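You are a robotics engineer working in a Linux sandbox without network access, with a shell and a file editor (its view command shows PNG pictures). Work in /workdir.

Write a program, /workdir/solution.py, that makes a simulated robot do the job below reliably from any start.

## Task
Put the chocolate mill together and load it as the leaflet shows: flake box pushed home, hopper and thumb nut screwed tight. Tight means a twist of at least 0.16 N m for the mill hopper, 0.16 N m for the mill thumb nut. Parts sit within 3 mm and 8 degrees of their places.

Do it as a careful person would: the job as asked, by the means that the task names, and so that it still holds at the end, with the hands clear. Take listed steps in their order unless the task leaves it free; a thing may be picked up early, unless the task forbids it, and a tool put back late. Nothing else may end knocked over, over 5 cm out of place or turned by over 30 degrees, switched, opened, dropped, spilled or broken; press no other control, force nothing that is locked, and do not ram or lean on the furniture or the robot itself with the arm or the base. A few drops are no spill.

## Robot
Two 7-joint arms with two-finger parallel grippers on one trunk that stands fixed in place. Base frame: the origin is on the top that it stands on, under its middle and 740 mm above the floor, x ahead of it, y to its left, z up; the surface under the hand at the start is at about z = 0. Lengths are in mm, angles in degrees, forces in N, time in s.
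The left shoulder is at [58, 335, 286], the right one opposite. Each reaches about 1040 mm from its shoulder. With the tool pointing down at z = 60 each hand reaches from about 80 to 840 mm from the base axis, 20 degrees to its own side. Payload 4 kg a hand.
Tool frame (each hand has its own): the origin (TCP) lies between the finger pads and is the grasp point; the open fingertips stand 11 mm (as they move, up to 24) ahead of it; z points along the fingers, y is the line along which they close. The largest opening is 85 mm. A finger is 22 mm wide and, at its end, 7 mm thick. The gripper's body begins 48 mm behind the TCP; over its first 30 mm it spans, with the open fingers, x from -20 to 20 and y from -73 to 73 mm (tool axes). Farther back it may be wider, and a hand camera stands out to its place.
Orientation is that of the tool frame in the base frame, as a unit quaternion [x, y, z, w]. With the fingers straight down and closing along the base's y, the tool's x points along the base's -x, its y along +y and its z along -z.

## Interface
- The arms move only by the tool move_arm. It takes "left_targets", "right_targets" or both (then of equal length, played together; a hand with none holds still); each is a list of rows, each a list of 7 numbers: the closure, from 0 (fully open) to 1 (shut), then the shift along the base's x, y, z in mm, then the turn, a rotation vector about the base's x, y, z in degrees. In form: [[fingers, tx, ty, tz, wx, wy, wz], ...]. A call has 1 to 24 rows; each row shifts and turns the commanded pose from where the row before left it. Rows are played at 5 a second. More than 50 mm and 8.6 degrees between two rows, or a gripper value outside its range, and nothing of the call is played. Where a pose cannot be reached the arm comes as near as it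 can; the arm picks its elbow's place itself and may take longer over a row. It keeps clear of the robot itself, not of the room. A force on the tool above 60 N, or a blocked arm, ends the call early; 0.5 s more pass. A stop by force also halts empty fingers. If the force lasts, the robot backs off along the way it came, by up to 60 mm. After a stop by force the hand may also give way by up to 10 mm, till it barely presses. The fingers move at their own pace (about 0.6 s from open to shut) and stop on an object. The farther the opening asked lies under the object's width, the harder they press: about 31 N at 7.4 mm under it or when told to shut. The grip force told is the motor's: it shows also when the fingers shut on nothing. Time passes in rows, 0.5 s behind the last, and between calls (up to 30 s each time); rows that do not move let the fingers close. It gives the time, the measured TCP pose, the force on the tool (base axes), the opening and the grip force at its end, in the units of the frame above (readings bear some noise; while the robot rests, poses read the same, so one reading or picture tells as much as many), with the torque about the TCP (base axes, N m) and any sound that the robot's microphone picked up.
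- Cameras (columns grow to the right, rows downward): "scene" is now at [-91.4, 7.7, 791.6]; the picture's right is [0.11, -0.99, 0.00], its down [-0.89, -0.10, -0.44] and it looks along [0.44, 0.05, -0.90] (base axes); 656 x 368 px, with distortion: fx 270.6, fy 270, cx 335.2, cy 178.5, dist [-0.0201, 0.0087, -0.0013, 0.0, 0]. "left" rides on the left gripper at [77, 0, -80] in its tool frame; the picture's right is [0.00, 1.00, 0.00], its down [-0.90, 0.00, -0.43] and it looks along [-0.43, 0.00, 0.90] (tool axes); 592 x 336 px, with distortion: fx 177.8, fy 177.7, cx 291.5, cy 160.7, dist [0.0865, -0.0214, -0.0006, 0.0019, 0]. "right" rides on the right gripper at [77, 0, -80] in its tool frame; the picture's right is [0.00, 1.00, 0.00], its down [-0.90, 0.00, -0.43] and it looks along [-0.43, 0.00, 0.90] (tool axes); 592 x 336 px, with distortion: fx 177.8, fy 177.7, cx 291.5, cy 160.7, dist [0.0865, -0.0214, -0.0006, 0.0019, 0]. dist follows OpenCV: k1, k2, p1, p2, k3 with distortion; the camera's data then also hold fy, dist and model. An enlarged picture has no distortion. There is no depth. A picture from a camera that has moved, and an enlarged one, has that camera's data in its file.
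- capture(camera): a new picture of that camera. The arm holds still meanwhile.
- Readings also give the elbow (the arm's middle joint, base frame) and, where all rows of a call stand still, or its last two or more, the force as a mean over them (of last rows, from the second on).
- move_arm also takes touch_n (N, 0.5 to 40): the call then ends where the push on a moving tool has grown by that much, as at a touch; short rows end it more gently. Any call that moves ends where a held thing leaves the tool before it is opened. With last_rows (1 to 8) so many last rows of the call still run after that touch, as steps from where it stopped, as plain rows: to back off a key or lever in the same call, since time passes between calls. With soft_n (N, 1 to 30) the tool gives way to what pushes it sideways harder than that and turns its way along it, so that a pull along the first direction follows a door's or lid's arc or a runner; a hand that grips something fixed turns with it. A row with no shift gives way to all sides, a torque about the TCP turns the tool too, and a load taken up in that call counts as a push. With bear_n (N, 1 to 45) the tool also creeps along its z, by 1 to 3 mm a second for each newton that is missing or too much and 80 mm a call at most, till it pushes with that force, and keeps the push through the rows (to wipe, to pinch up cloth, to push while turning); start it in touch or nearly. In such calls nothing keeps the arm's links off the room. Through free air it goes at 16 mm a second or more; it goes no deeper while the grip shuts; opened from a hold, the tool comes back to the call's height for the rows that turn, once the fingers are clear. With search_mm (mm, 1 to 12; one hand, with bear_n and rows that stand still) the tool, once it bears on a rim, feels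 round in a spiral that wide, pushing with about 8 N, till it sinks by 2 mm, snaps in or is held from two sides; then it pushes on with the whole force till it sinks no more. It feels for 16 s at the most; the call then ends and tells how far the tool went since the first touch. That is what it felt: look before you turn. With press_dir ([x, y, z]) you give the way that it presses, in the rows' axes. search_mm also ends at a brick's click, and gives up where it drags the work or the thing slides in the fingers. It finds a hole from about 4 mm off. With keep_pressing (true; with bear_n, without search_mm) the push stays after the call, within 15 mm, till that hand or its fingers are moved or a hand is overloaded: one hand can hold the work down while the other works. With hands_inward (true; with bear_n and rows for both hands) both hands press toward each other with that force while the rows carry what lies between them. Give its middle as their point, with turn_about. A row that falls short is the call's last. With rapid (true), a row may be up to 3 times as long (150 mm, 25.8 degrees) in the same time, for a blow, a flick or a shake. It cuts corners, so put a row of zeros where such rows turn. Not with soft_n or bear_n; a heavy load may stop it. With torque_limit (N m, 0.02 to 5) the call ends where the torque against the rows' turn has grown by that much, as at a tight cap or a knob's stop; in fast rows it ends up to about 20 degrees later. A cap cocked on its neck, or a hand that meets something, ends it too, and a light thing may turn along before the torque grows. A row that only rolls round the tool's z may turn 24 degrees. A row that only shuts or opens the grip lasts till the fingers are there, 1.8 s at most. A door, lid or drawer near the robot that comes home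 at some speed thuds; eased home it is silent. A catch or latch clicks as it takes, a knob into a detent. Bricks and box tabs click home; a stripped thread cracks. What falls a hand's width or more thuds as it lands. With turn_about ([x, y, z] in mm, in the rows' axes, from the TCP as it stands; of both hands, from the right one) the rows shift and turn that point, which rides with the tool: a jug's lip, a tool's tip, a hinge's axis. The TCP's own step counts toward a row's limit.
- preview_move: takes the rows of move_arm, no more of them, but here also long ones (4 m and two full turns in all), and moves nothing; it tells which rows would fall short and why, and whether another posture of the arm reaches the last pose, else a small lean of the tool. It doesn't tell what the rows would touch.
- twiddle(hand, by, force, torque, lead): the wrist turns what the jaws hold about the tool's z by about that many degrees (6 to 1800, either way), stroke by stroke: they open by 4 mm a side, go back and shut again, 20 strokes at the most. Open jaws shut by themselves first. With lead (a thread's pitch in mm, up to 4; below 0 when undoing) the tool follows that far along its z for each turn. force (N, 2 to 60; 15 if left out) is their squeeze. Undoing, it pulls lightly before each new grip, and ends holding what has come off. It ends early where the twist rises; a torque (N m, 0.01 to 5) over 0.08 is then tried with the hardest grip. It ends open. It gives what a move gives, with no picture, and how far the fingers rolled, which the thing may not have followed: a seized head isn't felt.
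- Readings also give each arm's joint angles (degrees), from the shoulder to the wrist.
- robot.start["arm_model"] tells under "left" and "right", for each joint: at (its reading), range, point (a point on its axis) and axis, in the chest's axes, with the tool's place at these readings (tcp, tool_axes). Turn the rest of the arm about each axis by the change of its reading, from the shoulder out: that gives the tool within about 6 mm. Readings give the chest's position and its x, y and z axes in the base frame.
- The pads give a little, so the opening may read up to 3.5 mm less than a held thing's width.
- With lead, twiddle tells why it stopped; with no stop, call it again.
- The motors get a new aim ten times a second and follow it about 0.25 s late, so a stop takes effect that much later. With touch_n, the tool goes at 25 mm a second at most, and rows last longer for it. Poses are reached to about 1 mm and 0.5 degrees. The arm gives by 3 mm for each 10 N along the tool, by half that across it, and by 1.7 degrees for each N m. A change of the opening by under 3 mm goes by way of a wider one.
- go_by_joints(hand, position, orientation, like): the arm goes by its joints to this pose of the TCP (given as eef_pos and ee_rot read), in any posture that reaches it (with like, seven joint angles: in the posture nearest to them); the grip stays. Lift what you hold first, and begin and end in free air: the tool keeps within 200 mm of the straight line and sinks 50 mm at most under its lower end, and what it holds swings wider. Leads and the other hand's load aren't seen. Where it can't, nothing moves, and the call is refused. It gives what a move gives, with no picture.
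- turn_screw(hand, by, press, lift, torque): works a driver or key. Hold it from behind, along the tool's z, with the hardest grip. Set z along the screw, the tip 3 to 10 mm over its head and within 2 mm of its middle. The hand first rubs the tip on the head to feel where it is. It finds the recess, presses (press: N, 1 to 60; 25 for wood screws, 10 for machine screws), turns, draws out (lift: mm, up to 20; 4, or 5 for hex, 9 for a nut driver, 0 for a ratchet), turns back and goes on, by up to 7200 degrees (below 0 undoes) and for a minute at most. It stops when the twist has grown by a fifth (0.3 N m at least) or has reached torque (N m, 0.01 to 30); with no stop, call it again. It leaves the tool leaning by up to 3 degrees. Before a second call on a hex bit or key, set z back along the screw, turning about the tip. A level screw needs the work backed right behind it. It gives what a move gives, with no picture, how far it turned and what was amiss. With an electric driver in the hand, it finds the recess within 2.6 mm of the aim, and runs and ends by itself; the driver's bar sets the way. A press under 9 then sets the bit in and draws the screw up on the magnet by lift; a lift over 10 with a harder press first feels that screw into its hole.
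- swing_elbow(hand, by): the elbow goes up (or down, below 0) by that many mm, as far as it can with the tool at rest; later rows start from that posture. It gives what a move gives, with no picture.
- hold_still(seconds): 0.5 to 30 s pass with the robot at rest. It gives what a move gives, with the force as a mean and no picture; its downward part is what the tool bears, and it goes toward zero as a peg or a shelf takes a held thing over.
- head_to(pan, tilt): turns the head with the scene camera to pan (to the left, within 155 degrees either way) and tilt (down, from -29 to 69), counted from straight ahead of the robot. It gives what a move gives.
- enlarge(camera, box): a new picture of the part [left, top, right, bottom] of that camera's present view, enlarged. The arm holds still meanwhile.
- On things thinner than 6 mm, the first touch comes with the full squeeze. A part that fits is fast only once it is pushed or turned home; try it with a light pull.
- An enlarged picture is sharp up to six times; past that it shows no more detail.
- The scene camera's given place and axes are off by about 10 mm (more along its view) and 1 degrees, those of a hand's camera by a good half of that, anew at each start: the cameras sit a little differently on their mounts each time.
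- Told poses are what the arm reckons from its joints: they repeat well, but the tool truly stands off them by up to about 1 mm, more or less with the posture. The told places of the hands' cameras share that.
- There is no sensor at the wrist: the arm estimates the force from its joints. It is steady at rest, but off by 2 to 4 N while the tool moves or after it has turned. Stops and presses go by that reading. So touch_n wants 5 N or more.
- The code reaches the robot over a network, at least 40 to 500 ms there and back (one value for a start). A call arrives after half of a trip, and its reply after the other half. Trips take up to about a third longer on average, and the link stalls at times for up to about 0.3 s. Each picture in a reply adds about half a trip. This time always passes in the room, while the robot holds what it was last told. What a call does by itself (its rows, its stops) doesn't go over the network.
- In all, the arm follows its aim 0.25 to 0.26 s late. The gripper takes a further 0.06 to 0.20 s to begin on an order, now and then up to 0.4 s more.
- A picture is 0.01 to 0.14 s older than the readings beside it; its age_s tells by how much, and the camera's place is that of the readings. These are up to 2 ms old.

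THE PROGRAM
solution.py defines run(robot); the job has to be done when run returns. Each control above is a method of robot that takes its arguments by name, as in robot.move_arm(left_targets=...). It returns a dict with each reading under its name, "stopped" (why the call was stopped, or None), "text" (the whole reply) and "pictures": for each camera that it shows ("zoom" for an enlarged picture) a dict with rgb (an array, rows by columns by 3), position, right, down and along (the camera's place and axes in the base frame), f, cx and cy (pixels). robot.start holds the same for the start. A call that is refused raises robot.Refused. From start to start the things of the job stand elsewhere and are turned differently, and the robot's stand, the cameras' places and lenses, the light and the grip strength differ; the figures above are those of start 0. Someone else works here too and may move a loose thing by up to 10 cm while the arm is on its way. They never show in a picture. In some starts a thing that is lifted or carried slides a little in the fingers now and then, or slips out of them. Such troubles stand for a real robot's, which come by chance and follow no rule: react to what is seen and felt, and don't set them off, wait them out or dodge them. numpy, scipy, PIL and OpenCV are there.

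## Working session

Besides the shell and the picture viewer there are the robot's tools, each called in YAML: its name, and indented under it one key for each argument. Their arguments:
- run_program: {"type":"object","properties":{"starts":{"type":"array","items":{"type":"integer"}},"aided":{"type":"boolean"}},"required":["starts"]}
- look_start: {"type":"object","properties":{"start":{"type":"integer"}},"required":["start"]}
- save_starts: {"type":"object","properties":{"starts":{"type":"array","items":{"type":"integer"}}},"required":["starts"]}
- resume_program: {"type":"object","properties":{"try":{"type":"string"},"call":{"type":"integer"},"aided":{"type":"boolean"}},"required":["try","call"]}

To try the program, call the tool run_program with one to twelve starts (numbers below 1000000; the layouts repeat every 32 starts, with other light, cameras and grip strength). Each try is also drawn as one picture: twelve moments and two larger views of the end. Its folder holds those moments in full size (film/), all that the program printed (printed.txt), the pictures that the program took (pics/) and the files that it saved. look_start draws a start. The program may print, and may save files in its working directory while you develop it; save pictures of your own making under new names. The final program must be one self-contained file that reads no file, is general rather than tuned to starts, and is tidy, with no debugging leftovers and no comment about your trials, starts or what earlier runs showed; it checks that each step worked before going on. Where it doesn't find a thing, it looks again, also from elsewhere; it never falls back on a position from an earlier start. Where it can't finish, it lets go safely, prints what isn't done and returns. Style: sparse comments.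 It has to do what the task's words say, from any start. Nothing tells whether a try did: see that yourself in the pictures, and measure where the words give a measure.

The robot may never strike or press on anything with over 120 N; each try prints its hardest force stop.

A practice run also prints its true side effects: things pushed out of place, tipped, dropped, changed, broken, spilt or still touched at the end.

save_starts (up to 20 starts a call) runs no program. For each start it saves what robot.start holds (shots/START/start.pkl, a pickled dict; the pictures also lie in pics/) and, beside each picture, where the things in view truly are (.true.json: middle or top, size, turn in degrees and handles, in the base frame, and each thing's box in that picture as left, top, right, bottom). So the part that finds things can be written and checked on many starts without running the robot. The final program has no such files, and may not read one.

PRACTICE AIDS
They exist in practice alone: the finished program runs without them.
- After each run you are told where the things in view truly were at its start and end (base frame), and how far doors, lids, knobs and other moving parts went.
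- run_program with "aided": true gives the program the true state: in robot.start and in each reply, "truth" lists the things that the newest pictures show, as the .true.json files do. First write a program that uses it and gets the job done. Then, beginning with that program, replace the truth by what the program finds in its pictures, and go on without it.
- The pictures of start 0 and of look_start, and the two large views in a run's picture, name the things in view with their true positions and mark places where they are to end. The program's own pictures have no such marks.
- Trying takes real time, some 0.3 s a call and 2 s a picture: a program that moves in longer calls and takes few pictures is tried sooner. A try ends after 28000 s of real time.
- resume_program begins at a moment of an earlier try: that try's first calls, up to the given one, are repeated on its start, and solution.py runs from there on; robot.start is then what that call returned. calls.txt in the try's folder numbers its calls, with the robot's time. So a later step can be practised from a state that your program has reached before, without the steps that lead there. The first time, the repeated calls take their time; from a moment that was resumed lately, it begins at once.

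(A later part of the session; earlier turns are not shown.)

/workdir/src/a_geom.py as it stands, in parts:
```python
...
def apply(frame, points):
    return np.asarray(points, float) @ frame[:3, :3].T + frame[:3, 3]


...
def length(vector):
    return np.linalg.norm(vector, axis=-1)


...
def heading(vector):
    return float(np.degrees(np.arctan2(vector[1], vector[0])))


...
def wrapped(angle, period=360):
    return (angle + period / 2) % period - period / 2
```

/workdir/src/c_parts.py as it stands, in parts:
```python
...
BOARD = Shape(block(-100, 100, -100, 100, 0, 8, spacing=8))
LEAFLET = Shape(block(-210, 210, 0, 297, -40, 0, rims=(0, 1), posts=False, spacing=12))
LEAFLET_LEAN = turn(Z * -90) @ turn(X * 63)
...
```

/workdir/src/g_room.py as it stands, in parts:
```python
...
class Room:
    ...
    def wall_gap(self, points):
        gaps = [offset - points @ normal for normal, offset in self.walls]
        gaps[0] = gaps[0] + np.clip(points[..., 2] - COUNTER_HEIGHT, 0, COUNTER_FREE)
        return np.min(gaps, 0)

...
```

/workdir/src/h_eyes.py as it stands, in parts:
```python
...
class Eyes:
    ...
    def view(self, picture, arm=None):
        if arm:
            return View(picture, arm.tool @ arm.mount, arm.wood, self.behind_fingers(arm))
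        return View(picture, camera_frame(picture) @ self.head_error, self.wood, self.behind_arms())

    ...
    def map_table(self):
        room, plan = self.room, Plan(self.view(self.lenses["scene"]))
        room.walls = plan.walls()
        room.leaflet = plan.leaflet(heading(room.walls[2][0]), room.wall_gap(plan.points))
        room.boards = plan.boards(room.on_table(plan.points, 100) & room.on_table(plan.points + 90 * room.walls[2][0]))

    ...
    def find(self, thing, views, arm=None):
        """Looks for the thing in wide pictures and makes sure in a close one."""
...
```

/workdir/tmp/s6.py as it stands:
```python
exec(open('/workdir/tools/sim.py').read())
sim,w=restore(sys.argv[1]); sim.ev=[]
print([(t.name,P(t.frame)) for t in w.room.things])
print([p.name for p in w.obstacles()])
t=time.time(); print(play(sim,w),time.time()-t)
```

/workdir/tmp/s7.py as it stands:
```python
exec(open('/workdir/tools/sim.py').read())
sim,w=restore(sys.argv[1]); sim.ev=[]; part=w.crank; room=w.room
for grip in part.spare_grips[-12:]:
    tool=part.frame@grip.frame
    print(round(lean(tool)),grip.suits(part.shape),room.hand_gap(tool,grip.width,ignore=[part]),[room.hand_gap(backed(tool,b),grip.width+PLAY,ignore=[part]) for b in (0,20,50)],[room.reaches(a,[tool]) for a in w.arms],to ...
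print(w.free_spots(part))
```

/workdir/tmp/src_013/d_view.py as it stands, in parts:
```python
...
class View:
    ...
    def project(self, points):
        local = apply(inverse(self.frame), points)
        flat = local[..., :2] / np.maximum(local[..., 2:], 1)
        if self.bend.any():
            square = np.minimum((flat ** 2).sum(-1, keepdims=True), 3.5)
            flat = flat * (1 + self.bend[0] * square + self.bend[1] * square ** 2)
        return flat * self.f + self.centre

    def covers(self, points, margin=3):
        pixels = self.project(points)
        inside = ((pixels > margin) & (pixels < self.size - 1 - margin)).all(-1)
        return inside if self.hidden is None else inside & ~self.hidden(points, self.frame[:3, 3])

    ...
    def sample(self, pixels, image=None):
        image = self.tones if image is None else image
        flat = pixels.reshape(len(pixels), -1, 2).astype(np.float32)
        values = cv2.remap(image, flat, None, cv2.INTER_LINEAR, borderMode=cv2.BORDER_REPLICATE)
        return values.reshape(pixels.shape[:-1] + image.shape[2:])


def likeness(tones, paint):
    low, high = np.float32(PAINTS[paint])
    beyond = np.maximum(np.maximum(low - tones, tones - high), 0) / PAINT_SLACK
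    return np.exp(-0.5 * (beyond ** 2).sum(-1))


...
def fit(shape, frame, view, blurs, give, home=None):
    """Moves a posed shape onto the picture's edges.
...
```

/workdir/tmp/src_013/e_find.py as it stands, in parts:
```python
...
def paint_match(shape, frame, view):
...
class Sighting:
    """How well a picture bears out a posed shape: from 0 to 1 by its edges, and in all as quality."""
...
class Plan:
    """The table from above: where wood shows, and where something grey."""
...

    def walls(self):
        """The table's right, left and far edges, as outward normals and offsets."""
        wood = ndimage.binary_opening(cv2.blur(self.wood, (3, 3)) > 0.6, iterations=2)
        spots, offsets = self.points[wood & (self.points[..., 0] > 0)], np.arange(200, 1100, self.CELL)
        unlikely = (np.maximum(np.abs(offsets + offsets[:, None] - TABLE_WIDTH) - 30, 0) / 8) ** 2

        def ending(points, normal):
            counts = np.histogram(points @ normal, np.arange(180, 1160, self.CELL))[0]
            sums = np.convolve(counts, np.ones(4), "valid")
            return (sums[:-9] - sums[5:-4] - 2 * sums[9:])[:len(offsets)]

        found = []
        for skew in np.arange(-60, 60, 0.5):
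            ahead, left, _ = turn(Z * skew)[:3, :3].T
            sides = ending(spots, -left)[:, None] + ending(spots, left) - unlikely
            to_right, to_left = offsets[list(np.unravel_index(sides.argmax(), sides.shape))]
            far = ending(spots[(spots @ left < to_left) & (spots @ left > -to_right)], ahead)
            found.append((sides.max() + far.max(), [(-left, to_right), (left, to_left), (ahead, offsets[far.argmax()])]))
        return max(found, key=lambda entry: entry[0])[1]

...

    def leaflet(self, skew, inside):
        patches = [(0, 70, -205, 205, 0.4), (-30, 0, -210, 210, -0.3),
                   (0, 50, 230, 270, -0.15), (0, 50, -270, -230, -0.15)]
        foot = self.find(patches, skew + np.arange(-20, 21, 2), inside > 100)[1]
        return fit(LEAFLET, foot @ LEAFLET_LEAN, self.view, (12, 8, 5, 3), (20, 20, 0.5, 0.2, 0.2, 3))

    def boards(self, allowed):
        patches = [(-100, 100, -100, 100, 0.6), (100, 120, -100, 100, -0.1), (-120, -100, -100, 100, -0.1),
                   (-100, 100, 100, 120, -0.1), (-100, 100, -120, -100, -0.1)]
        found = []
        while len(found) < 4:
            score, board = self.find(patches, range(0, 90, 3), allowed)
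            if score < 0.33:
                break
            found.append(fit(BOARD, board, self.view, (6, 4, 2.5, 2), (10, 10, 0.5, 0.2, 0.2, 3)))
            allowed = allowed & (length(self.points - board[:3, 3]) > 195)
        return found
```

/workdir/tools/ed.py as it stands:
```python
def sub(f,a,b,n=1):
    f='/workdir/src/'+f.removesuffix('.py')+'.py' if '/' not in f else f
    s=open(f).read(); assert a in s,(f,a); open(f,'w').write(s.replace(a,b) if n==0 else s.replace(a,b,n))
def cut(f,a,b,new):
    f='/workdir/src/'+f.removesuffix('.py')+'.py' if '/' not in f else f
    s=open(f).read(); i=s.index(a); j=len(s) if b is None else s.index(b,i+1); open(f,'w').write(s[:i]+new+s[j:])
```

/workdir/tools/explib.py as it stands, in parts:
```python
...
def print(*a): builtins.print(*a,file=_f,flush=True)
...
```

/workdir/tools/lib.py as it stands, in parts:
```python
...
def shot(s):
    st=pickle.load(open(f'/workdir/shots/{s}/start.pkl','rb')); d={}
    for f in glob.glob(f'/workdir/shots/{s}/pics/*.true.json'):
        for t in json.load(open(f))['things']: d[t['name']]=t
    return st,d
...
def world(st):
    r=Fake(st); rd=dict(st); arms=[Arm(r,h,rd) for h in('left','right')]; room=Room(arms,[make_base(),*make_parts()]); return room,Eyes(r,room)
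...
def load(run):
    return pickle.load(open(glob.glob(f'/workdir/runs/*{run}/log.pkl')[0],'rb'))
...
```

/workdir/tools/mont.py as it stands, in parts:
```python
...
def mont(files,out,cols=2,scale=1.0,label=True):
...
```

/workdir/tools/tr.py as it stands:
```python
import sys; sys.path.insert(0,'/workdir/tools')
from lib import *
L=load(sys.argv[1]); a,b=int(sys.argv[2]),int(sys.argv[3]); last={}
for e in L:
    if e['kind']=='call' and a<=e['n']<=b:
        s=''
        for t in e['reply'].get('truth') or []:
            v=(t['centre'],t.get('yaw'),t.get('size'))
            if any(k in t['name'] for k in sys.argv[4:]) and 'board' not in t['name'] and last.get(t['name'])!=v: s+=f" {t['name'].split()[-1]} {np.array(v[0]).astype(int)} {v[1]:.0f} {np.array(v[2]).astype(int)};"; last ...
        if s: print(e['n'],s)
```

View /workdir/runs/016_start34/film.png

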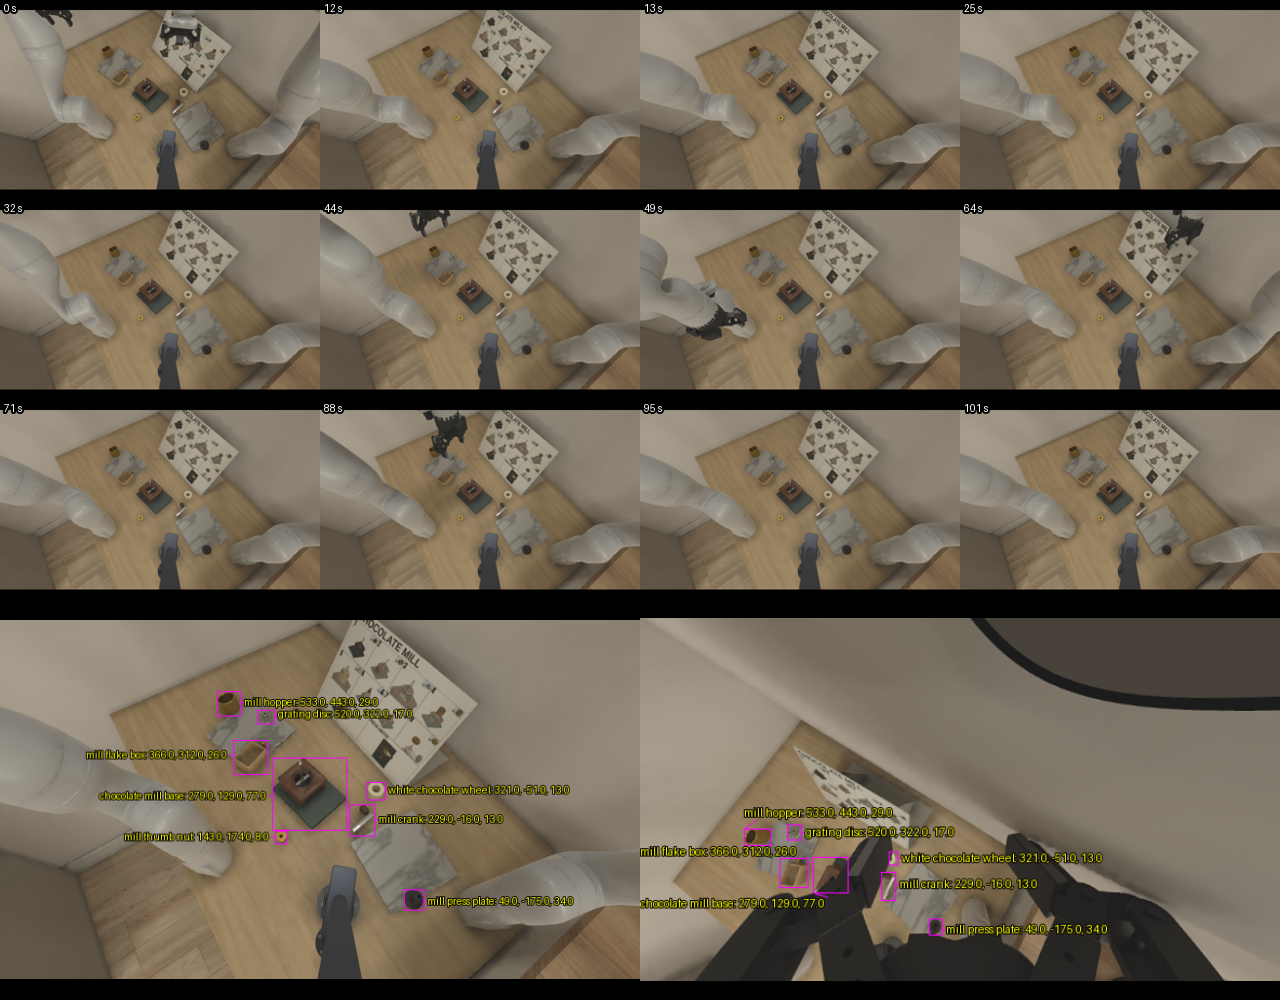

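```bash
cd /workdir && ls shots | sort -n | tr '\n' ' '; cat tools/mont.py; ls tools tmp | tr '\n' ' '
```

```text
0 1 2 3 4 5 6 7 8 9 10 11 12 13 14 15 import sys
from PIL import Image, ImageDraw
def mont(files,out,cols=2,scale=1.0,label=True):
    ims=[Image.open(f).convert('RGB') if isinstance(f,str) else f for f in files]
    ims=[i.resize((int(i.width*scale),int(i.height*scale)),Image.LANCZOS) for i in ims]
    w=max(i.width for i in ims);h=max(i.height for i in ims)
    rows=(len(ims)+cols-1)//cols
    M=Image.new('RGB',(w*cols,h*rows))
    d=ImageDraw.Draw(M)
    for k,i in enumerate(ims):
        M.paste(i,((k%cols)*w,(k//cols)*h))
        if label and isinstance(files[k],str):
            d.text(((k%cols)*w+2,(k//cols)*h+2),files[k][-32:],fill=(255,255,0))
    M.save(out)
if __name__=='__main__':
    mont(sys.argv[4:],sys.argv[1],int(sys.argv[2]),float(sys.argv[3]))
tmp: Xr.npy a.png b.png c.png e.py ik.py moves.pkl o0 o1 o1.txt o2 o2.txt s1.py s2.py s3.py s4.py s5.py s6.py s7.py s8.py src_013 state_014_start3.pkl state_014_start7.pkl state_015_start14.pkl t.py t2.py t3.py  tools: build.py dev.py dims.py dims2.py ed.py explib.py forces.py lib.py loads.py mont.py moved.py replay.py show.sh sim.py slips.py tab.py tr.py tw.py win.sh 
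```

save_starts:
  starts: [32,33,34,35,36,37,38,39,40,41,42,43,44,45,46,47,66,98,130,162]

```text
shots/32: start.pkl, pics/000_scene.true.json, pics/000_right.true.json, pics/000_left.true.json
shots/33: start.pkl, pics/000_scene.true.json, pics/000_right.true.json, pics/000_left.true.json
shots/34: start.pkl, pics/000_scene.true.json, pics/000_right.true.json, pics/000_left.true.json
shots/35: start.pkl, pics/000_scene.true.json, pics/000_right.true.json, pics/000_left.true.json
shots/36: start.pkl, pics/000_scene.true.json, pics/000_right.true.json, pics/000_left.true.json
shots/37: start.pkl, pics/000_scene.true.json, pics/000_right.true.json, pics/000_left.true.json
shots/38: start.pkl, pics/000_scene.true.json, pics/000_right.true.json, pics/000_left.true.json
shots/39: start.pkl, pics/000_scene.true.json, pics/000_right.true.json, pics/000_left.true.json
shots/40: start.pkl, pics/000_scene.true.json, pics/000_right.true.json, pics/000_left.true.json
shots/41: start.pkl, pics/000_scene.true.json, pics/000_right.true.json, pics/000_left.true.json
shots/42: start.pkl, pics/000_scene.true.json, pics/000_right.true.json, pics/000_left.true.json
shots/43: start.pkl, pics/000_scene.true.json, pics/000_right.true.json, pics/000_left.true.json
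shots/44: start.pkl, pics/000_scene.true.json, pics/000_right.true.json, pics/000_left.true.json
shots/45: start.pkl, pics/000_scene.true.json, pics/000_right.true.json, pics/000_left.true.json
shots/46: start.pkl, pics/000_scene.true.json, pics/000_right.true.json, pics/000_left.true.json
shots/47: start.pkl, pics/000_scene.true.json, pics/000_right.true.json, pics/000_left.true.json
shots/66: start.pkl, pics/000_scene.true.json, pics/000_right.true.json, pics/000_left.true.json
shots/98: start.pkl, pics/000_scene.true.json, pics/000_right.true.json, pics/000_left.true.json
shots/130: start.pkl, pics/000_scene.true.json, pics/000_right.true.json, pics/000_left.true.json
shots/162: start.pkl, pics/000_scene.true.json, pics/000_right.true.json, pics/000_left.true.json
```

save_starts:
  starts: [64,65,67,68,69,70,71,72,73,74,75,76,77,78,79,96,97,99,100,101]

```text
shots/64: start.pkl, pics/000_scene.true.json, pics/000_right.true.json, pics/000_left.true.json
shots/65: start.pkl, pics/000_scene.true.json, pics/000_right.true.json, pics/000_left.true.json
shots/67: start.pkl, pics/000_scene.true.json, pics/000_right.true.json, pics/000_left.true.json
shots/68: start.pkl, pics/000_scene.true.json, pics/000_right.true.json, pics/000_left.true.json
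shots/69: start.pkl, pics/000_scene.true.json, pics/000_right.true.json, pics/000_left.true.json
shots/70: start.pkl, pics/000_scene.true.json, pics/000_right.true.json, pics/000_left.true.json
shots/71: start.pkl, pics/000_scene.true.json, pics/000_right.true.json, pics/000_left.true.json
shots/72: start.pkl, pics/000_scene.true.json, pics/000_right.true.json, pics/000_left.true.json
shots/73: start.pkl, pics/000_scene.true.json, pics/000_right.true.json, pics/000_left.true.json
shots/74: start.pkl, pics/000_scene.true.json, pics/000_right.true.json, pics/000_left.true.json
shots/75: start.pkl, pics/000_scene.true.json, pics/000_right.true.json, pics/000_left.true.json
shots/76: start.pkl, pics/000_scene.true.json, pics/000_right.true.json, pics/000_left.true.json
shots/77: start.pkl, pics/000_scene.true.json, pics/000_right.true.json, pics/000_left.true.json
shots/78: start.pkl, pics/000_scene.true.json, pics/000_right.true.json, pics/000_left.true.json
shots/79: start.pkl, pics/000_scene.true.json, pics/000_right.true.json, pics/000_left.true.json
shots/96: start.pkl, pics/000_scene.true.json, pics/000_right.true.json, pics/000_left.true.json
shots/97: start.pkl, pics/000_scene.true.json, pics/000_right.true.json, pics/000_left.true.json
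shots/99: start.pkl, pics/000_scene.true.json, pics/000_right.true.json, pics/000_left.true.json
shots/100: start.pkl, pics/000_scene.true.json, pics/000_right.true.json, pics/000_left.true.json
shots/101: start.pkl, pics/000_scene.true.json, pics/000_right.true.json, pics/000_left.true.json
```

```bash
cd /workdir && cat > tmp/m1.py <<'EOF'
exec(open('/workdir/tools/lib.py').read())
S=sorted(map(int,os.listdir('/workdir/shots')),key=lambda n:(n%32,n))
if len(sys.argv)>1: S=list(map(int,sys.argv[1:]))
for n in S:
    st,tr=shot(n); room,eyes=world(st); t=time.time(); eyes.map_table(); lf=tr['chocolate mill leaflet']
    c=apply(room.leaflet,(0,148,0)); B=[np.array(t['centre'][:2]) for k,t in tr.items() if 'board' in k]
    print(n,'skew %.0f'%heading(room.walls[2][0]),[round(w[1]) for w in room.walls],'leaf err',(c-lf['centre'])[:2].round(),round(wrapped(heading(room.leaflet[:3,0])-lf['yaw'])),'lf skew',round(lf['yaw']+90),'to far',round(room.walls[2][1]-np.array(lf['centre'])@room.walls[2][0]),'boards',len(B),[round(min(length(b[:2,3]-x) for x in B)) for b in room.boards])
EOF
OMP_NUM_THREADS=1 python3 tmp/m1.py
```

```text
0 skew 0 [585, 610, 735] leaf err [-35.   5.] 0 lf skew -4 to far 119 boards 2 [10, 14]
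32 skew 1 [570, 600, 745] leaf err [-18.  20.] 0 lf skew -4 to far 130 boards 2 [20, 16]
64 skew 0 [605, 590, 740] leaf err [-32. -13.] 0 lf skew -4 to far 124 boards 2 [11, 17]
96 skew 0 [560, 610, 725] leaf err [-39.  17.] 0 lf skew -4 to far 109 boards 2 [16, 16]
1 skew 0 [565, 595, 655] leaf err [-10.  11.] 1 lf skew 0 to far 133 boards 2 [21, 14]
33 skew 0 [565, 625, 665] leaf err [-10.  25.] 0 lf skew 0 to far 143 boards 2 [24, 28]
65 skew 1 [585, 595, 670] leaf err [-7. 11.] 1 lf skew 0 to far 148 boards 2 [23, 16]
97 skew 0 [590, 590, 660] leaf err [-9. -2.] 1 lf skew 0 to far 138 boards 2 [18, 14]
2 skew -45 [290, 870, 535] leaf err [-21.   9.] 0 lf skew -44 to far 121 boards 2 [8, 15]
34 skew -46 [275, 900, 535] leaf err [-23.  16.] 0 lf skew -44 to far 124 boards 2 [5, 6]
66 skew 46 [555, 615, 915] leaf err [-468.  -62.] 82 lf skew -44 to far 560 boards 2 [345, 593]
98 skew -44 [275, 890, 535] leaf err [-12.  17.] 1 lf skew -44 to far 117 boards 2 [4, 8]
130 skew -45 [260, 925, 560] leaf err [ 9. 13.] 2 lf skew -44 to far 146 boards 2 [19, 27]
162 skew -45 [290, 860, 535] leaf err [-24.  18.] 1 lf skew -44 to far 121 boards 2 [5, 20]
3 skew 0 [700, 470, 755] leaf err [-14. -19.] 0 lf skew 5 to far 137 boards 2 [24, 19]
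35 skew 0 [695, 495, 750] leaf err [-22.   2.] 0 lf skew 5 to far 133 boards 2 [4, 7]
67 skew 1 [675, 460, 700] leaf err [-54.   4.] 0 lf skew 5 to far 84 boards 2 [11, 20]
99 skew 2 [765, 485, 790] leaf err [  7. -37.] 1 lf skew 5 to far 175 boards 2 [13, 36]
4 skew -0 [480, 705, 655] leaf err [-17.  -6.] 0 lf skew 2 to far 143 boards 2 [9, 10]
36 skew 0 [475, 680, 615] leaf err [-45.  -3.] 0 lf skew 2 to far 102 boards 2 [13, 18]
68 skew 1 [505, 640, 610] leaf err [-48. -32.] 1 lf skew 2 to far 95 boards 2 [27, 34]
100 skew -0 [500, 660, 625] leaf err [-39. -25.] 0 lf skew 2 to far 113 boards 1 [582, 22]
5 skew 0 [635, 530, 750] leaf err [-21.  -5.] 0 lf skew 0 to far 123 boards 2 [6, 8]
37 skew 2 [670, 505, 735] leaf err [-30.  -7.] 2 lf skew 0 to far 111 boards 2 [16, 17]
69 skew -1 [625, 540, 720] leaf err [-45.  -9.] -1 lf skew 0 to far 92 boards 2 [21, 13]
101 skew 0 [665, 535, 770] leaf err [-5. -8.] 0 lf skew 0 to far 144 boards 2 [27, 17]
6 skew 0 [610, 575, 740] leaf err [-31. -14.] 0 lf skew 0 to far 109 boards 2 [12, 16]
38 skew 0 [560, 640, 755] leaf err [-10.  20.] -1 lf skew 0 to far 124 boards 2 [24, 33]
70 skew 0 [580, 575, 730] leaf err [-32.  -9.] -1 lf skew 0 to far 99 boards 2 [8, 4]
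7 skew 0 [715, 445, 585] leaf err [-28.  18.] 1 lf skew 0 to far 116 boards 1 [596, 15]
39 skew 0 [725, 425, 585] leaf err [-19.   8.] 2 lf skew 0 to far 116 boards 1 [585, 9]
71 skew 0 [705, 430, 590] leaf err [-26.  30.] 0 lf skew 0 to far 119 boards 1 [612, 24]
8 skew 0 [650, 495, 725] leaf err [-35.  24.] 1 lf skew -2 to far 99 boards 2 [16, 22]
40 skew 0 [705, 500, 785] leaf err [  8. -11.] 0 lf skew -2 to far 158 boards 2 [28, 30]
72 skew -0 [675, 470, 710] leaf err [-47.  -6.] 0 lf skew -2 to far 82 boards 2 [17, 19]
9 skew 0 [730, 430, 590] leaf err [-23.  -1.] 1 lf skew 1 to far 136 boards 1 [552, 2]
41 skew -0 [720, 450, 585] leaf err [-23.   7.] 1 lf skew 1 to far 129 boards 1 [563, 7]
73 skew -0 [715, 445, 580] leaf err [-34.   2.] 0 lf skew 1 to far 124 boards 1 [558, 14]
10 skew -0 [365, 815, 635] leaf err [-32.   8.] 0 lf skew 2 to far 147 boards 2 [11]
42 skew -0 [370, 810, 655] leaf err [-16.   5.] 0 lf skew 2 to far 167 boards 2 [10]
74 skew -0 [400, 770, 630] leaf err [-35. -26.] -1 lf skew 2 to far 142 boards 2 [24]
11 skew 0 [415, 780, 750] leaf err [-24. -16.] -1 lf skew -1 to far 127 boards 2 [23, 14]
43 skew -0 [355, 815, 730] leaf err [-32.  11.] -2 lf skew -1 to far 108 boards 2 [16, 15]
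75 skew -1 [370, 795, 750] leaf err [-14.  -4.] -2 lf skew -1 to far 130 boards 2 [9, 18]
12 skew 0 [430, 735, 695] leaf err [-22.  -2.] 0 lf skew 0 to far 133 boards 2 [5, 8]
44 skew -0 [415, 755, 690] leaf err [-28.   5.] -1 lf skew 0 to far 129 boards 2 [7, 9]
76 skew 0 [445, 745, 710] leaf err [-13.   8.] 0 lf skew 0 to far 147 boards 2 [13, 7]
13 skew -1 [660, 520, 735] leaf err [-37.   9.] -1 lf skew 0 to far 108 boards 2 [14, 16]
45 skew 0 [670, 460, 715] leaf err [-44.   9.] 0 lf skew 0 to far 93 boards 2 [9, 14]
77 skew 0 [690, 480, 720] leaf err [-43.  -8.] 1 lf skew 0 to far 96 boards 2 [16, 16]
14 skew 0 [665, 505, 730] leaf err [-36.   9.] 0 lf skew 0 to far 106 boards 2 [13, 11]
46 skew 0 [685, 470, 730] leaf err [-32. -11.] 0 lf skew 0 to far 106 boards 2 [8, 11]
78 skew -0 [710, 490, 760] leaf err [-6. -9.] 0 lf skew 0 to far 134 boards 2 [23, 17]
15 skew -1 [635, 535, 690] leaf err [-30. -18.] -1 lf skew 1 to far 116 boards 2 [15, 15]
47 skew -1 [625, 530, 680] leaf err [-33. -16.] -1 lf skew 1 to far 106 boards 2 [15, 15]
79 skew 0 [610, 555, 700] leaf err [-21.  14.] 0 lf skew 1 to far 127 boards 2 [16, 15]
```

```bash
cd /workdir && cat > tmp/e.py <<'EOF'
exec(open('tools/ed.py').read())
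sub('e_find','''    def walls(self):
        """The table's right, left and far edges, as outward normals and offsets."""''','''    def walls(self, skews):
        """The table's right, left and far edges, as outward normals and offsets."""''')
sub('e_find','for skew in np.arange(-60, 60, 0.5):','for skew in skews:')
EOF
python3 tmp/e.py; cat > tmp/m2.py <<'EOF'
exec(open('/workdir/tools/lib.py').read())
S=sorted(map(int,os.listdir('/workdir/shots')),key=lambda n:(n%32,n))
def go(n,room,eyes,pic):
    plan=Plan(eyes.view(pic)); s=heading(plan.walls(np.arange(-60,60,.5))[2][0]); o=f'{n} '
    for k in (s,s-90,s+90):
        if abs(k)>110: continue
        room.walls=plan.walls([k]); lf=plan.leaflet(k,room.wall_gap(plan.points))
        pts=apply(lf,[(x,y,0) for x in range(-195,200,30) for y in range(15,290,30)]); c=plan.view.covers(pts)
        t=plan.view.sample(plan.view.project(pts[c])) if c.any() else np.zeros((1,3))
        o+=f'| {k:.0f} e {Sighting(LEAFLET,lf,plan.view).edges:.2f} cov {c.mean():.2f} grey {likeness(t,"grey").mean():.2f} both {(likeness(t,"grey")*(t[:,0]>0)).mean():.2f} '
    print(o)
for n in S[::3]+[2,34,66,98,130,162]:
    st,tr=shot(n); room,eyes=world(st); go(n,room,eyes,eyes.lenses['scene'])
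EOF
OMP_NUM_THREADS=1 python3 tmp/m2.py
```

```text
0 | 0 e 0.62 cov 0.77 grey 0.87 both 0.79 | -90 e 0.35 cov 0.71 grey 0.34 both 0.00 | 90 e 0.43 cov 0.94 grey 0.14 both 0.01 
96 | 0 e 0.84 cov 0.79 grey 0.90 both 0.81 | -90 e 0.38 cov 0.71 grey 0.40 both 0.02 | 90 e 0.38 cov 0.99 grey 0.29 both 0.17 
65 | 1 e 0.63 cov 0.93 grey 0.88 both 0.73 | -89 e 0.23 cov 0.89 grey 0.35 both 0.22 | 91 e 0.25 cov 0.72 grey 0.88 both 0.76 
34 | -46 e 0.65 cov 0.53 grey 0.92 both 0.84 | 44 e 0.25 cov 1.00 grey 0.42 both 0.21 
130 | -45 e 0.42 cov 0.44 grey 0.89 both 0.82 | 45 e 0.32 cov 1.00 grey 0.43 both 0.15 
35 | 0 e 0.61 cov 0.84 grey 0.88 both 0.82 | -90 e 0.34 cov 0.81 grey 0.40 both 0.26 | 90 e 0.29 cov 0.66 grey 0.43 both 0.27 
4 | -0 e 0.60 cov 0.67 grey 0.89 both 0.83 | -90 e 0.31 cov 0.68 grey 0.45 both 0.31 | 90 e 0.28 cov 1.00 grey 0.41 both 0.03 
100 | -0 e 0.67 cov 0.83 grey 0.87 both 0.78 | -90 e 0.10 cov 0.67 grey 0.03 both 0.02 | 90 e 0.22 cov 1.00 grey 0.35 both 0.09 
69 | -1 e 0.74 cov 0.72 grey 0.88 both 0.78 | -91 e 0.13 cov 0.99 grey 0.33 both 0.08 | 89 e 0.39 cov 1.00 grey 0.19 both 0.14 
38 | 0 e 0.60 cov 0.79 grey 0.88 both 0.81 | -90 e 0.27 cov 1.00 grey 0.34 both 0.06 | 90 e 0.24 cov 0.93 grey 0.33 both 0.16 
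39 | 0 e 0.69 cov 1.00 grey 0.88 both 0.64 | -90 e 0.20 cov 1.00 grey 0.35 both 0.11 | 90 e 0.21 cov 0.98 grey 0.35 both 0.19 
40 | 0 e 0.71 cov 0.68 grey 0.88 both 0.74 | -90 e 0.31 cov 0.86 grey 0.45 both 0.18 | 90 e 0.26 cov 0.92 grey 0.42 both 0.16 
41 | -0 e 0.60 cov 1.00 grey 0.88 both 0.79 | -90 e 0.53 cov 0.96 grey 0.38 both 0.08 | 90 e 0.22 cov 1.00 grey 0.39 both 0.27 
42 | -0 e 0.70 cov 0.79 grey 0.88 both 0.80 | -90 e 0.22 cov 1.00 grey 0.42 both 0.26 | 90 e 0.16 cov 1.00 grey 0.36 both 0.17 
43 | -0 e 0.73 cov 0.74 grey 0.88 both 0.74 | -90 e 0.35 cov 0.64 grey 0.66 both 0.56 | 90 e 0.27 cov 0.98 grey 0.44 both 0.13 
44 | -0 e 0.81 cov 0.61 grey 0.91 both 0.80 | -90 e 0.27 cov 1.00 grey 0.38 both 0.11 | 90 e 0.34 cov 0.54 grey 0.37 both 0.21 
45 | 0 e 0.69 cov 0.89 grey 0.88 both 0.77 | -90 e 0.19 cov 1.00 grey 0.37 both 0.03 | 90 e 0.26 cov 1.00 grey 0.44 both 0.20 
46 | 0 e 0.76 cov 0.94 grey 0.88 both 0.72 | -90 e 0.25 cov 0.66 grey 0.39 both 0.20 | 90 e 0.17 cov 1.00 grey 0.30 both 0.00 
47 | -1 e 0.65 cov 0.83 grey 0.88 both 0.63 | -91 e 0.29 cov 0.70 grey 0.38 both 0.16 | 89 e 0.38 cov 0.74 grey 0.46 both 0.04 
2 | -45 e 0.63 cov 0.45 grey 0.90 both 0.80 | 45 e 0.35 cov 1.00 grey 0.44 both 0.17 
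34 | -46 e 0.65 cov 0.53 grey 0.92 both 0.84 | 44 e 0.25 cov 1.00 grey 0.42 both 0.21 
66 | 46 e 0.26 cov 1.00 grey 0.43 both 0.15 | -44 e 0.43 cov 0.45 grey 0.90 both 0.83 
98 | -44 e 0.55 cov 0.44 grey 0.87 both 0.77 | 46 e 0.29 cov 1.00 grey 0.43 both 0.14 
130 | -45 e 0.42 cov 0.44 grey 0.89 both 0.82 | 45 e 0.32 cov 1.00 grey 0.43 both 0.15 
162 | -45 e 0.82 cov 0.56 grey 0.89 both 0.77 | 45 e 0.26 cov 1.00 grey 0.41 both 0.12 
```

```bash
cd /workdir && cat > tmp/e.py <<'EOF'
exec(open('tools/ed.py').read())
cut('e_find','    def leaflet(self, skew, inside):','    def boards(','''    def leaflet(self, walls):
        inside = np.min([offset - self.points @ normal for normal, offset in walls], 0)
        patches = [(0, 70, -205, 205, 0.4), (-30, 0, -210, 210, -0.3),
                   (0, 50, 230, 270, -0.15), (0, 50, -270, -230, -0.15)]
        foot = self.find(patches, heading(walls[2][0]) + np.arange(-20, 21, 2), inside > 100)[1]
        return fit(LEAFLET, foot @ LEAFLET_LEAN, self.view, (12, 8, 5, 3), (20, 20, 0.5, 0.2, 0.2, 3))

    def fixtures(self):
        """The walls and the leaflet. The far wall is the one before which the leaflet stands."""
        skew, found = heading(self.walls(np.arange(-60, 60, 0.5))[2][0]), []
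        for way in (skew + more for more in (0, -90, 90) if abs(skew + more) < 100):
            walls = self.walls([way])
            leaflet = self.leaflet(walls)
            score = (0.3 + Sighting(LEAFLET, leaflet, self.view).edges) * paint_match(LEAFLET, leaflet, self.view)
            found.append((score - abs(way) / 900, walls, leaflet))
        return max(found, key=lambda entry: entry[0])[1:]

''')
sub('h_eyes','''        room.walls = plan.walls()
        room.leaflet = plan.leaflet(heading(room.walls[2][0]), room.wall_gap(plan.points))
''','''        room.walls, room.leaflet = plan.fixtures()
''')
sub('c_parts','posts=False, spacing=12))','posts=False, spacing=12, paint="grey"))')
EOF
python3 tmp/e.py; OMP_NUM_THREADS=1 python3 tmp/m1.py | awk '{printf "%s:%s ", $1,$3}'; cat > tmp/m3.py <<'EOF'
exec(open('/workdir/tools/lib.py').read())
for d in sorted(glob.glob('/workdir/runs/01[456]*')):
    L=pickle.load(open(d+'/log.pkl','rb')); room,eyes=world(L[0]['reply'])
    for e in L[1:]:
        if e['kind']!='call': continue
        room.arms[0].readings.update(e['reply'])
        if e['name']=='capture': eyes.lenses['scene']=e['reply']['pictures']['scene']; break
    eyes.map_table(); print(d[-7:],round(heading(room.walls[2][0])),[round(w[1]) for w in room.walls],round(paint_match(LEAFLET,room.leaflet,eyes.view(eyes.lenses['scene'])),2),end='; ')
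L=load('016_start34'); ims=[]
for n in (3,4,43,61):
    e=[e for e in L if e.get('n')==n][0]; ims.append(Image.fromarray(e['reply']['pictures']['right']['rgb']))
mont(ims,'/workdir/tmp/a.png',2)
EOF
OMP_NUM_THREADS=1 python3 tmp/m3.py
```

```text
0:0 32:1 64:0 96:0 1:0 33:0 65:1 97:0 2:-45 34:-46 66:-44 98:-44 130:-45 162:-45 3:0 35:0 67:1 99:2 4:-0 36:0 68:1 100:-0 5:0 37:2 69:-1 101:0 6:0 38:0 70:0 7:0 39:0 71:0 8:0 40:0 72:-0 9:0 41:-0 73:-0 10:-0 42:-0 74:-0 11:0 43:-0 75:-1 12:0 44:-0 76:0 13:-1 45:0 77:0 14:0 46:0 78:-0 15:-1 47:-1 79:0 _start1 1 [575, 590, 660] 0.91; start10 0 [365, 815, 635] 0.94; _start3 0 [700, 475, 755] 0.92; _start4 0 [480, 705, 660] 0.94; _start6 0 [610, 575, 740] 0.94; _start7 0 [710, 450, 585] 0.91; start11 0 [410, 780, 750] 0.93; start12 0 [430, 735, 695] 0.92; start13 0 [665, 510, 730] 0.92; start14 0 [655, 505, 725] 0.92; _start3 0 [700, 475, 755] 0.93; _start7 0 [710, 450, 585] 0.92; start14 0 [655, 505, 725] 0.92; start15 -1 [635, 530, 690] 0.91; start32 0 [570, 600, 755] 0.91; start33 0 [560, 630, 660] 0.94; start34 -46 [270, 900, 540] 0.91; start35 0 [700, 495, 750] 0.93; start36 0 [480, 680, 615] 0.92; start37 2 [675, 505, 740] 0.92; start38 -1 [540, 645, 750] 0.95; start39 1 [725, 435, 590] 0.92; start40 0 [705, 500, 785] 0.9; start41 0 [720, 450, 585] 0.92; Traceback (most recent call last):
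  File "/workdir/tmp/m3.py", line 11, in <module>
    e=[e for e in L if e.get('n')==n][0]; ims.append(Image.fromarray(e['reply']['pictures']['right']['rgb']))
                                                                     ~~~~~~~~~~~~~~~~~~~~~~^^^^^^^^^
KeyError: 'right'
```

View /workdir/tmp/a.png

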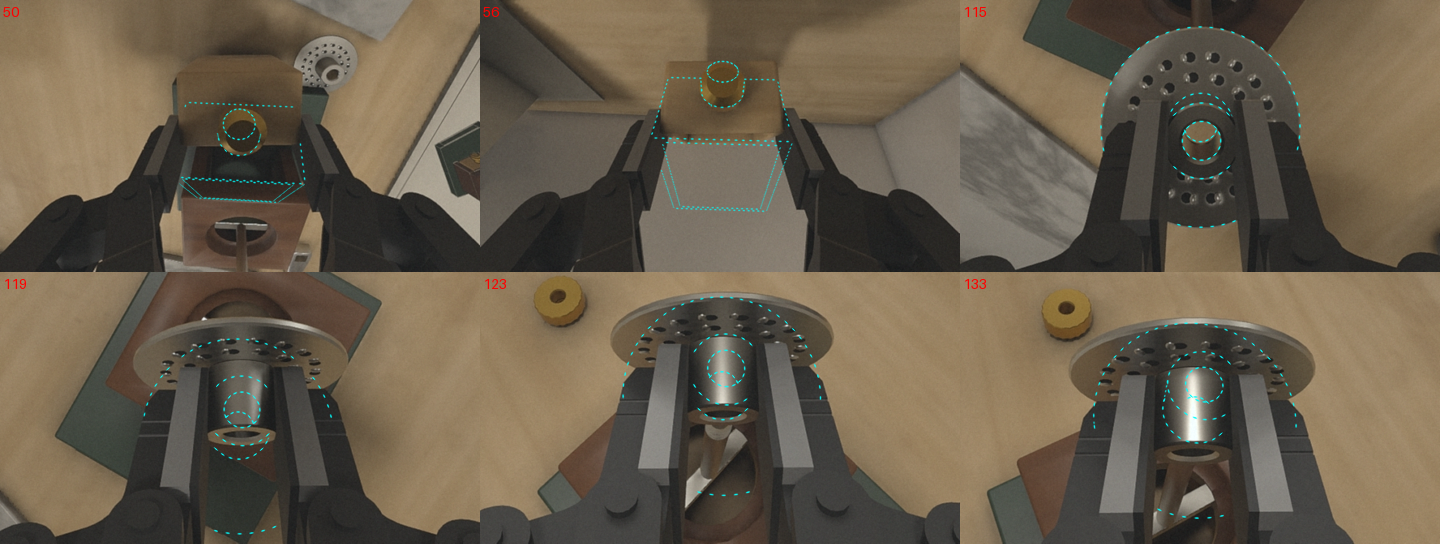

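```bash
cd /workdir && ls runs/016_start34/film runs/016_start34/pics | tr '\n' ' ' | cut -c1-900; echo; grep -v '   #' runs/016_start14/out.txt | sed 's/  */ /g' | cut -c1-170 | sed -n 30,75p
```

```text
runs/016_start34/film: 00_0s.png 01_12s.png 02_13s.png 03_25s.png 04_32s.png 05_44s.png 06_49s.png 07_64s.png 08_71s.png 09_88s.png 10_95s.png 11_101s.png  runs/016_start34/pics: 000_left.json 000_left.png 000_right.json 000_right.png 000_scene.json 000_scene.png 008_scene.json 008_scene.png 009_left.json 009_left.png 010_right.json 010_right.png 011_zoom.json 011_zoom.png 012_zoom.json 012_zoom.png 013_zoom.json 013_zoom.png 015_zoom.json 015_zoom.png 016_zoom.json 016_zoom.png 017_zoom.json 017_zoom.png 018_zoom.json 018_zoom.png 019_zoom.json 019_zoom.png 020_zoom.json 020_zoom.png 021_zoom.json 021_zoom.png 022_zoom.json 022_zoom.png 023_zoom.json 023_zoom.png 024_zoom.json 024_zoom.png 025_zoom.json 025_zoom.png 027_zoom.json 027_zoom.png 028_zoom.json 028_zoom.png 031_zoom.json 031_zoom.png 033_zoom.json 033_zoom.png 036_zoom.json 036_zoom.png 038_zoom.json 038_zoom.png 042_zoom.js

 89.7 GRIP crank right 22 5.50 [ 327.26 -206. 32.46] yaw 83.4 tilt 164.0
 95.5 measure crank [ 258.52 -227.16 13.8 ] yaw -6.4 tilt 86.2 [ 0.68 -0.02 0.77 1.17 4.02 0.14] 0.75
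 95.5 SETBACK flake box it lies otherwise than it seemed
 112.7 pin flake box [363.84 277.04 7.1 ] yaw -90.9 tilt 1.0 0.73
 112.7 GRIP flake box left 57 -1.10 [339.97 278. 40.74] yaw 179.1 tilt 179.0
 116.5 measure flake box [364.2 277.24 8. ] yaw -90.8 tilt 0.0 [ 0.36 0.2 0.9 0.99 -0.22 0.14] 0.72
 129.1 REPLAN left 6 [-63.4 29. 8.2 80.4 -4.2 70.5 66.9]
 133.2 load flake box [ 1.41 -0.37 4.64 0.01 6.71 0.24] 0.62 (0, 0, 0)
 134.5 load flake box [ 0.27 -0.04 -0.06 0.14 0.22 -0.07] 0.62 (0, 0, 0)
 134.5 base [263.92 -86.82 -0.44] yaw -15.5 tilt 0.0 [ 1.64 0.77 -0.44 0.01 0.01 -0.08] 0.63
 134.5 LINE UP flake box [ 1.64 0.77 -0.44 0.01 0.01 -0.08] held [-22.25 -0.17 38.38] 6.71
 141.3 SETBACK flake box it caught on its way in
 142.4 load flake box [-0.18 -0.08 -0.11 0.12 -0.12 -0.05] 0.61 (0, 0, 0)
 142.4 base [263.26 -86.28 -0.5 ] yaw -15.6 tilt 0.0 [-0.66 0.54 -0.06 -0. -0.01 -0.04] 0.66
 142.4 LINE UP flake box [-0.66 0.54 -0.06 -0. -0.01 -0.04] held [-22.44 -0.25 38.28] 6.59
 149.1 SETBACK flake box it caught on its way in
 153.7 load flake box [ 0.12 -0.02 1.6 -0.19 1.82 0.26] 0.61 (0, 0, 0)
 164.4 pin flake box [215.13 127.86 -0.32] yaw 29.9 tilt 0.4 0.69
 164.4 GRIP flake box left 57 -0.26 [228.2 105.42 35.35] yaw -60.2 tilt 169.7
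 168.1 measure flake box [214.76 127.91 -0. ] yaw 30.1 tilt 0.0 [-0.38 0.05 -0.31 -0.11 -0.36 0.19] 0.64
 180.9 load flake box [ 1.59 0.69 2.47 -0.26 3.91 -0.15] 0.62 (0, 0, 0)
 180.9 base [263.31 -86.52 -1.02] yaw -15.6 tilt 0.0 [ 0.05 -0.24 -0.51 0.01 -0.01 0. ] 0.70
 180.9 LINE UP flake box [ 0.05 -0.24 -0.51 0.01 -0.01 0. ] held [-18.9 0.06 41.58] 13.61
 187.8 SETBACK flake box it caught on its way in
 190.7 load flake box [-0.05 -0.05 -0.15 0.17 -0.13 0.01] 0.64 (0, 0, 0)
 190.7 base [263.62 -86.09 -0.47] yaw -15.6 tilt 0.0 [ 0.31 0.42 0.55 -0. 0.01 -0.01] 0.66
 190.7 LINE UP flake box [ 0.31 0.42 0.55 -0. 0.01 -0.01] held [-18.95 0.01 41.43] 13.48
 197.5 SETBACK flake box it caught on its way in
 202.1 load flake box [ 3.26 -0.03 4.7 -0.33 7.79 0.33] 0.63 (0, 0, 0)
 205.7 load flake box [-0.42 0.17 -0.48 0.08 -0.6 -0.39] 0.65 (0, 0, 0)
 227.6 pin flake box [210.51 113.67 1.32] yaw 120.0 tilt 0.2 0.76
 227.6 GRIP flake box right 57 -0.26 [229.86 124.8 36.4 ] yaw 30.0 tilt 170.2
 231.5 measure flake box [210.01 113.68 -0. ] yaw 119.9 tilt 0.0 [-0.49 0.01 -1.32 0.06 -0.19 -0.14] 0.75
 246.7 load flake box [-0.59 0.74 -0.45 -0.77 -0.26 0.31] 0.62 (0, 0, 0)
 246.7 base [263.75 -85.56 -0.4 ] yaw -15.6 tilt 0.0 [ 0.13 0.53 0.06 -0.01 -0.01 -0.01] 0.71
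 246.7 LINE UP flake box [ 0.13 0.53 0.06 -0.01 -0.01 -0.01] held [-28.18 0.49 29.84] 10.00
 253.2 SETBACK flake box it caught on its way in
 254.3 load flake box [ 0.39 -0.18 0.31 0.72 1.21 -0.02] 0.62 (0, 0, 0)
 254.3 base [263.59 -86.57 -0.69] yaw -15.6 tilt 0.0 [-0.16 -1.01 -0.29 0.01 -0. -0.06] 0.69
 254.3 LINE UP flake box [-0.16 -1.01 -0.29 0.01 -0. -0.06] held [-27.8 0.31 30.16] 8.75
 260.9 SETBACK flake box it caught on its way in
 269.5 load flake box [ 1.01 -0.91 2.47 2.18 4.73 0.36] 0.63 (0, 0, 0)
 270.8 load flake box [ 0.05 -0.2 0.05 0.54 0.1 0.09] 0.64 (0, 0, 0)
 294.6 pin flake box [216.3 110.57 0.21] yaw 150.9 tilt 4.2 0.67
 294.6 GRIP flake box left 17.40 6.10 [238.32 155.71 38.89] yaw -118.1 tilt 167.0
 303.2 measure flake box [213.78 111.05 0. ] yaw 150.4 tilt 0.0 [-2.52 0.48 -2.26 1.76 3.79 -0.55] 0.65
```

```bash
cd /workdir && grep -v '   #' runs/016_start14/out.txt | sed 's/  */ /g' | cut -c1-170 | grep -n -i "crank\|SETB" | tail -32; python3 tools/tr.py 016_start14 40 400 crank; grep -n "#" runs/016_start14/out.txt | awk '$2>80 && $2<100' | cut -c1-120
```

```text
15: 64.5 leads crank [(0.5, [247.0, -55.0]), (0.5, [248.0, -55.0]), (0.46, [251.0, -54.0]), (0.45, [251.0, -54.0]), (0.35, [289.0, -645.0])]
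16: 64.5 pin crank [ 210.7 -113.6 18.7] yaw 65.4 tilt 9.7 0.44
17: 64.5 pin crank [ 294.72 -694.76 6.09] yaw 165.2 tilt 11.5 0.07
18: 64.5 pin crank [ 258.28 -228.88 14.58] yaw -6.5 tilt 87.3 0.76
29: 89.7 pin crank [ 257.84 -227.14 11.26] yaw -6.6 tilt 86.9 0.81
30: 89.7 GRIP crank right 22 5.50 [ 327.26 -206. 32.46] yaw 83.4 tilt 164.0
31: 95.5 measure crank [ 258.52 -227.16 13.8 ] yaw -6.4 tilt 86.2 [ 0.68 -0.02 0.77 1.17 4.02 0.14] 0.75
32: 95.5 SETBACK flake box it lies otherwise than it seemed
41: 141.3 SETBACK flake box it caught on its way in
45: 149.1 SETBACK flake box it caught on its way in
53: 187.8 SETBACK flake box it caught on its way in
57: 197.5 SETBACK flake box it caught on its way in
66: 253.2 SETBACK flake box it caught on its way in
70: 260.9 SETBACK flake box it caught on its way in
82: 340.8 SETBACK flake box it caught on its way in
90: 380.6 SETBACK flake box it caught on its way in
94: 388.7 SETBACK flake box it caught on its way in
102: 424.6 SETBACK flake box it is no longer where it was
106: 431.3 SETBACK flake box it is no longer where it was
115: 500.5 SETBACK flake box it caught on its way in
119: 512.6 SETBACK flake box it caught on its way in
121: 544.7 pin crank [ 257.95 -227.95 10.65] yaw -4.5 tilt 86.0 0.76
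122: 544.7 GRIP crank right 11.60 4.10 [ 291.72 -226.38 38.42] yaw -4.5 tilt 175.8
123: 548.6 measure crank [ 258.15 -228.59 13.57] yaw -4.0 tilt 87.0 [ 0.2 -0.64 0.45 -0.79 2.34 0.57] 0.79
124: 559.8 load crank [ 0.5 -0.3 3.31 -1.06 -3.04 -0. ] 0.81 (0, 0, 0)
129: 598.4 SETBACK flake box the left hand can't place it as it holds it
40  crank [ 291 -209   13] -7 [85 26 43];
75  crank [ 290 -208   13] -7 [85 26 43];
77  crank [ 291 -209   13] -6 [85 26 43];
82  crank [ 290 -208   13] -6 [85 26 43];
84  crank [ 291 -209   13] -6 [85 26 43];
107  crank [ 290 -208   13] -6 [85 26 43];
109  crank [ 291 -209   13] -6 [85 26 43];
115  crank [ 290 -208   13] -6 [85 26 43];
117  crank [ 291 -209   13] -6 [85 26 43];
145  crank [ 290 -208   13] -6 [85 26 43];
147  crank [ 291 -209   13] -6 [85 26 43];
152  crank [ 290 -208   13] -6 [85 26 43];
153  crank [ 290 -208   13] -5 [85 26 43];
154  crank [ 291 -209   13] -5 [85 26 43];
192  crank [ 290 -208   13] -5 [85 26 43];
193  crank [ 290 -208   12] -5 [85 26 43];
194  crank [ 291 -209   13] -5 [85 26 43];
216  crank [ 290 -208   13] -5 [85 26 43];
218  crank [ 291 -209   13] -5 [85 26 43];
223  crank [ 290 -208   13] -5 [85 26 43];
225  crank [ 291 -209   13] -5 [85 26 43];
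270  crank [ 290 -209   13] -4 [85 26 43];
308  crank [ 290 -209   83] -4 [85 26 43];
309  crank [ 402 -196   80] 4 [85 26 43];
311  crank [ 401 -201   43] 1 [85 26 43];
312  crank [ 401 -201   32] 2 [85 26 43];
313  crank [ 400 -187   13] -6 [85 26 43];
48:  88.2    # 47 move r 12  [420.6, -274.9, 279.0] F [4.1, -1.0, -1.5] Mz -0.08 w 85.20 0.10 J [18, 5, 14, 107, -6, 62,
49:  89.7    # 48 move r 4  [303.8, -219.7, 163.3] F [4.1, 0.4, -0.5] Mz -0.04 w 85.20 0.00 J [24, 10, 7, 127, -8, 48, -
52:  95.5    # 51 move r 12  [340.9, -209.8, 80.4] F [3.3, -1.3, -1.4] Mz -0.16 w 62.00 0.00 J [5, 32, -13, 118, -3, 44,
```

```bash
cd /workdir && export OMP_NUM_THREADS=1; python3 tools/replay.py 016_start14 999 otherwise | tail -1; sed -i 's/spare_grips\[-12:\]:/spare_grips[-24:]:\n    if lean(part.frame@grip.frame)>80: continue/' tmp/s7.py; python3 tmp/s7.py 016_start14 | cut -c1-200;  python3 tmp/s6.py 016_start14 | tail -2
```

```text
stopped at 52 [690, 500, 750] [0. 1. 0.] [(array([ 256.1, -341.4]), 79.9), (array([399.4, 198.4]), 87.1)]
16 True 5.235087558493319 [-1.0, np.float64(10.766189350833088), np.float64(37.99948990947489)] [True, False] [ 286.38 -225.56   31.29]
16 True 5.39488933874587 [-1.0, np.float64(15.581767364354576), 40.0] [True, False] [ 285.05 -225.72   36.11]
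6 True 4.903902202023275 [-1.0, np.float64(13.219813769877426), np.float64(35.080809808183815)] [True, True] [ 293.47 -226.44   31.94]
6 True 5.166822065544537 [np.float64(-0.204237678052678), np.float64(18.190911637498402), np.float64(38.207264208002655)] [True, True] [ 293.85 -226.81   36.91]
25 True 5.049087393311538 [-1.0, np.float64(10.313290076216564), np.float64(33.45852402692978)] [True, True] [ 300.37 -227.13   30.1 ]
25 True 5.054630280581378 [-1.0, np.float64(14.164301247821527), np.float64(37.60082914894207)] [True, True] [ 302.42 -227.67   34.63]
16 True 5.235087558493319 [-1.0, np.float64(10.766189350833084), np.float64(37.999489909474875)] [True, False] [ 286.38 -225.56   31.29]
16 True 5.39488933874587 [-1.0, np.float64(15.58176736435458), 40.0] [True, False] [ 285.05 -225.72   36.11]
6 True 4.903902202023247 [-1.0, np.float64(13.21981376987743), np.float64(35.080809808183815)] [True, True] [ 293.47 -226.44   31.94]
6 True 5.166822065544508 [np.float64(-0.20423767805272064), np.float64(18.190911637498402), np.float64(38.20726420800267)] [True, True] [ 293.85 -226.81   36.91]
25 True 5.049087393311538 [-1.0, np.float64(10.313290076216568), np.float64(33.45852402692981)] [True, True] [ 300.37 -227.13   30.1 ]
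25 True 5.0546302805814065 [-1.0, np.float64(14.164301247821527), np.float64(37.60082914894207)] [True, True] [ 302.42 -227.67   34.63]
[array([380.,  40.,   0.]), array([ 400., -200.,    0.]), array([220., 120.,   0.]), array([600., 240.,   0.]), array([280.,  40.,   0.]), array([ 340., -520.,    0.])]
['crank']
['plate0: stage', 'crank86: no hand can get at itx2, FAIL [ 258.52 -227.16   13.8 ] yaw -6.4 tilt 86.2'] 8.992039680480957
```

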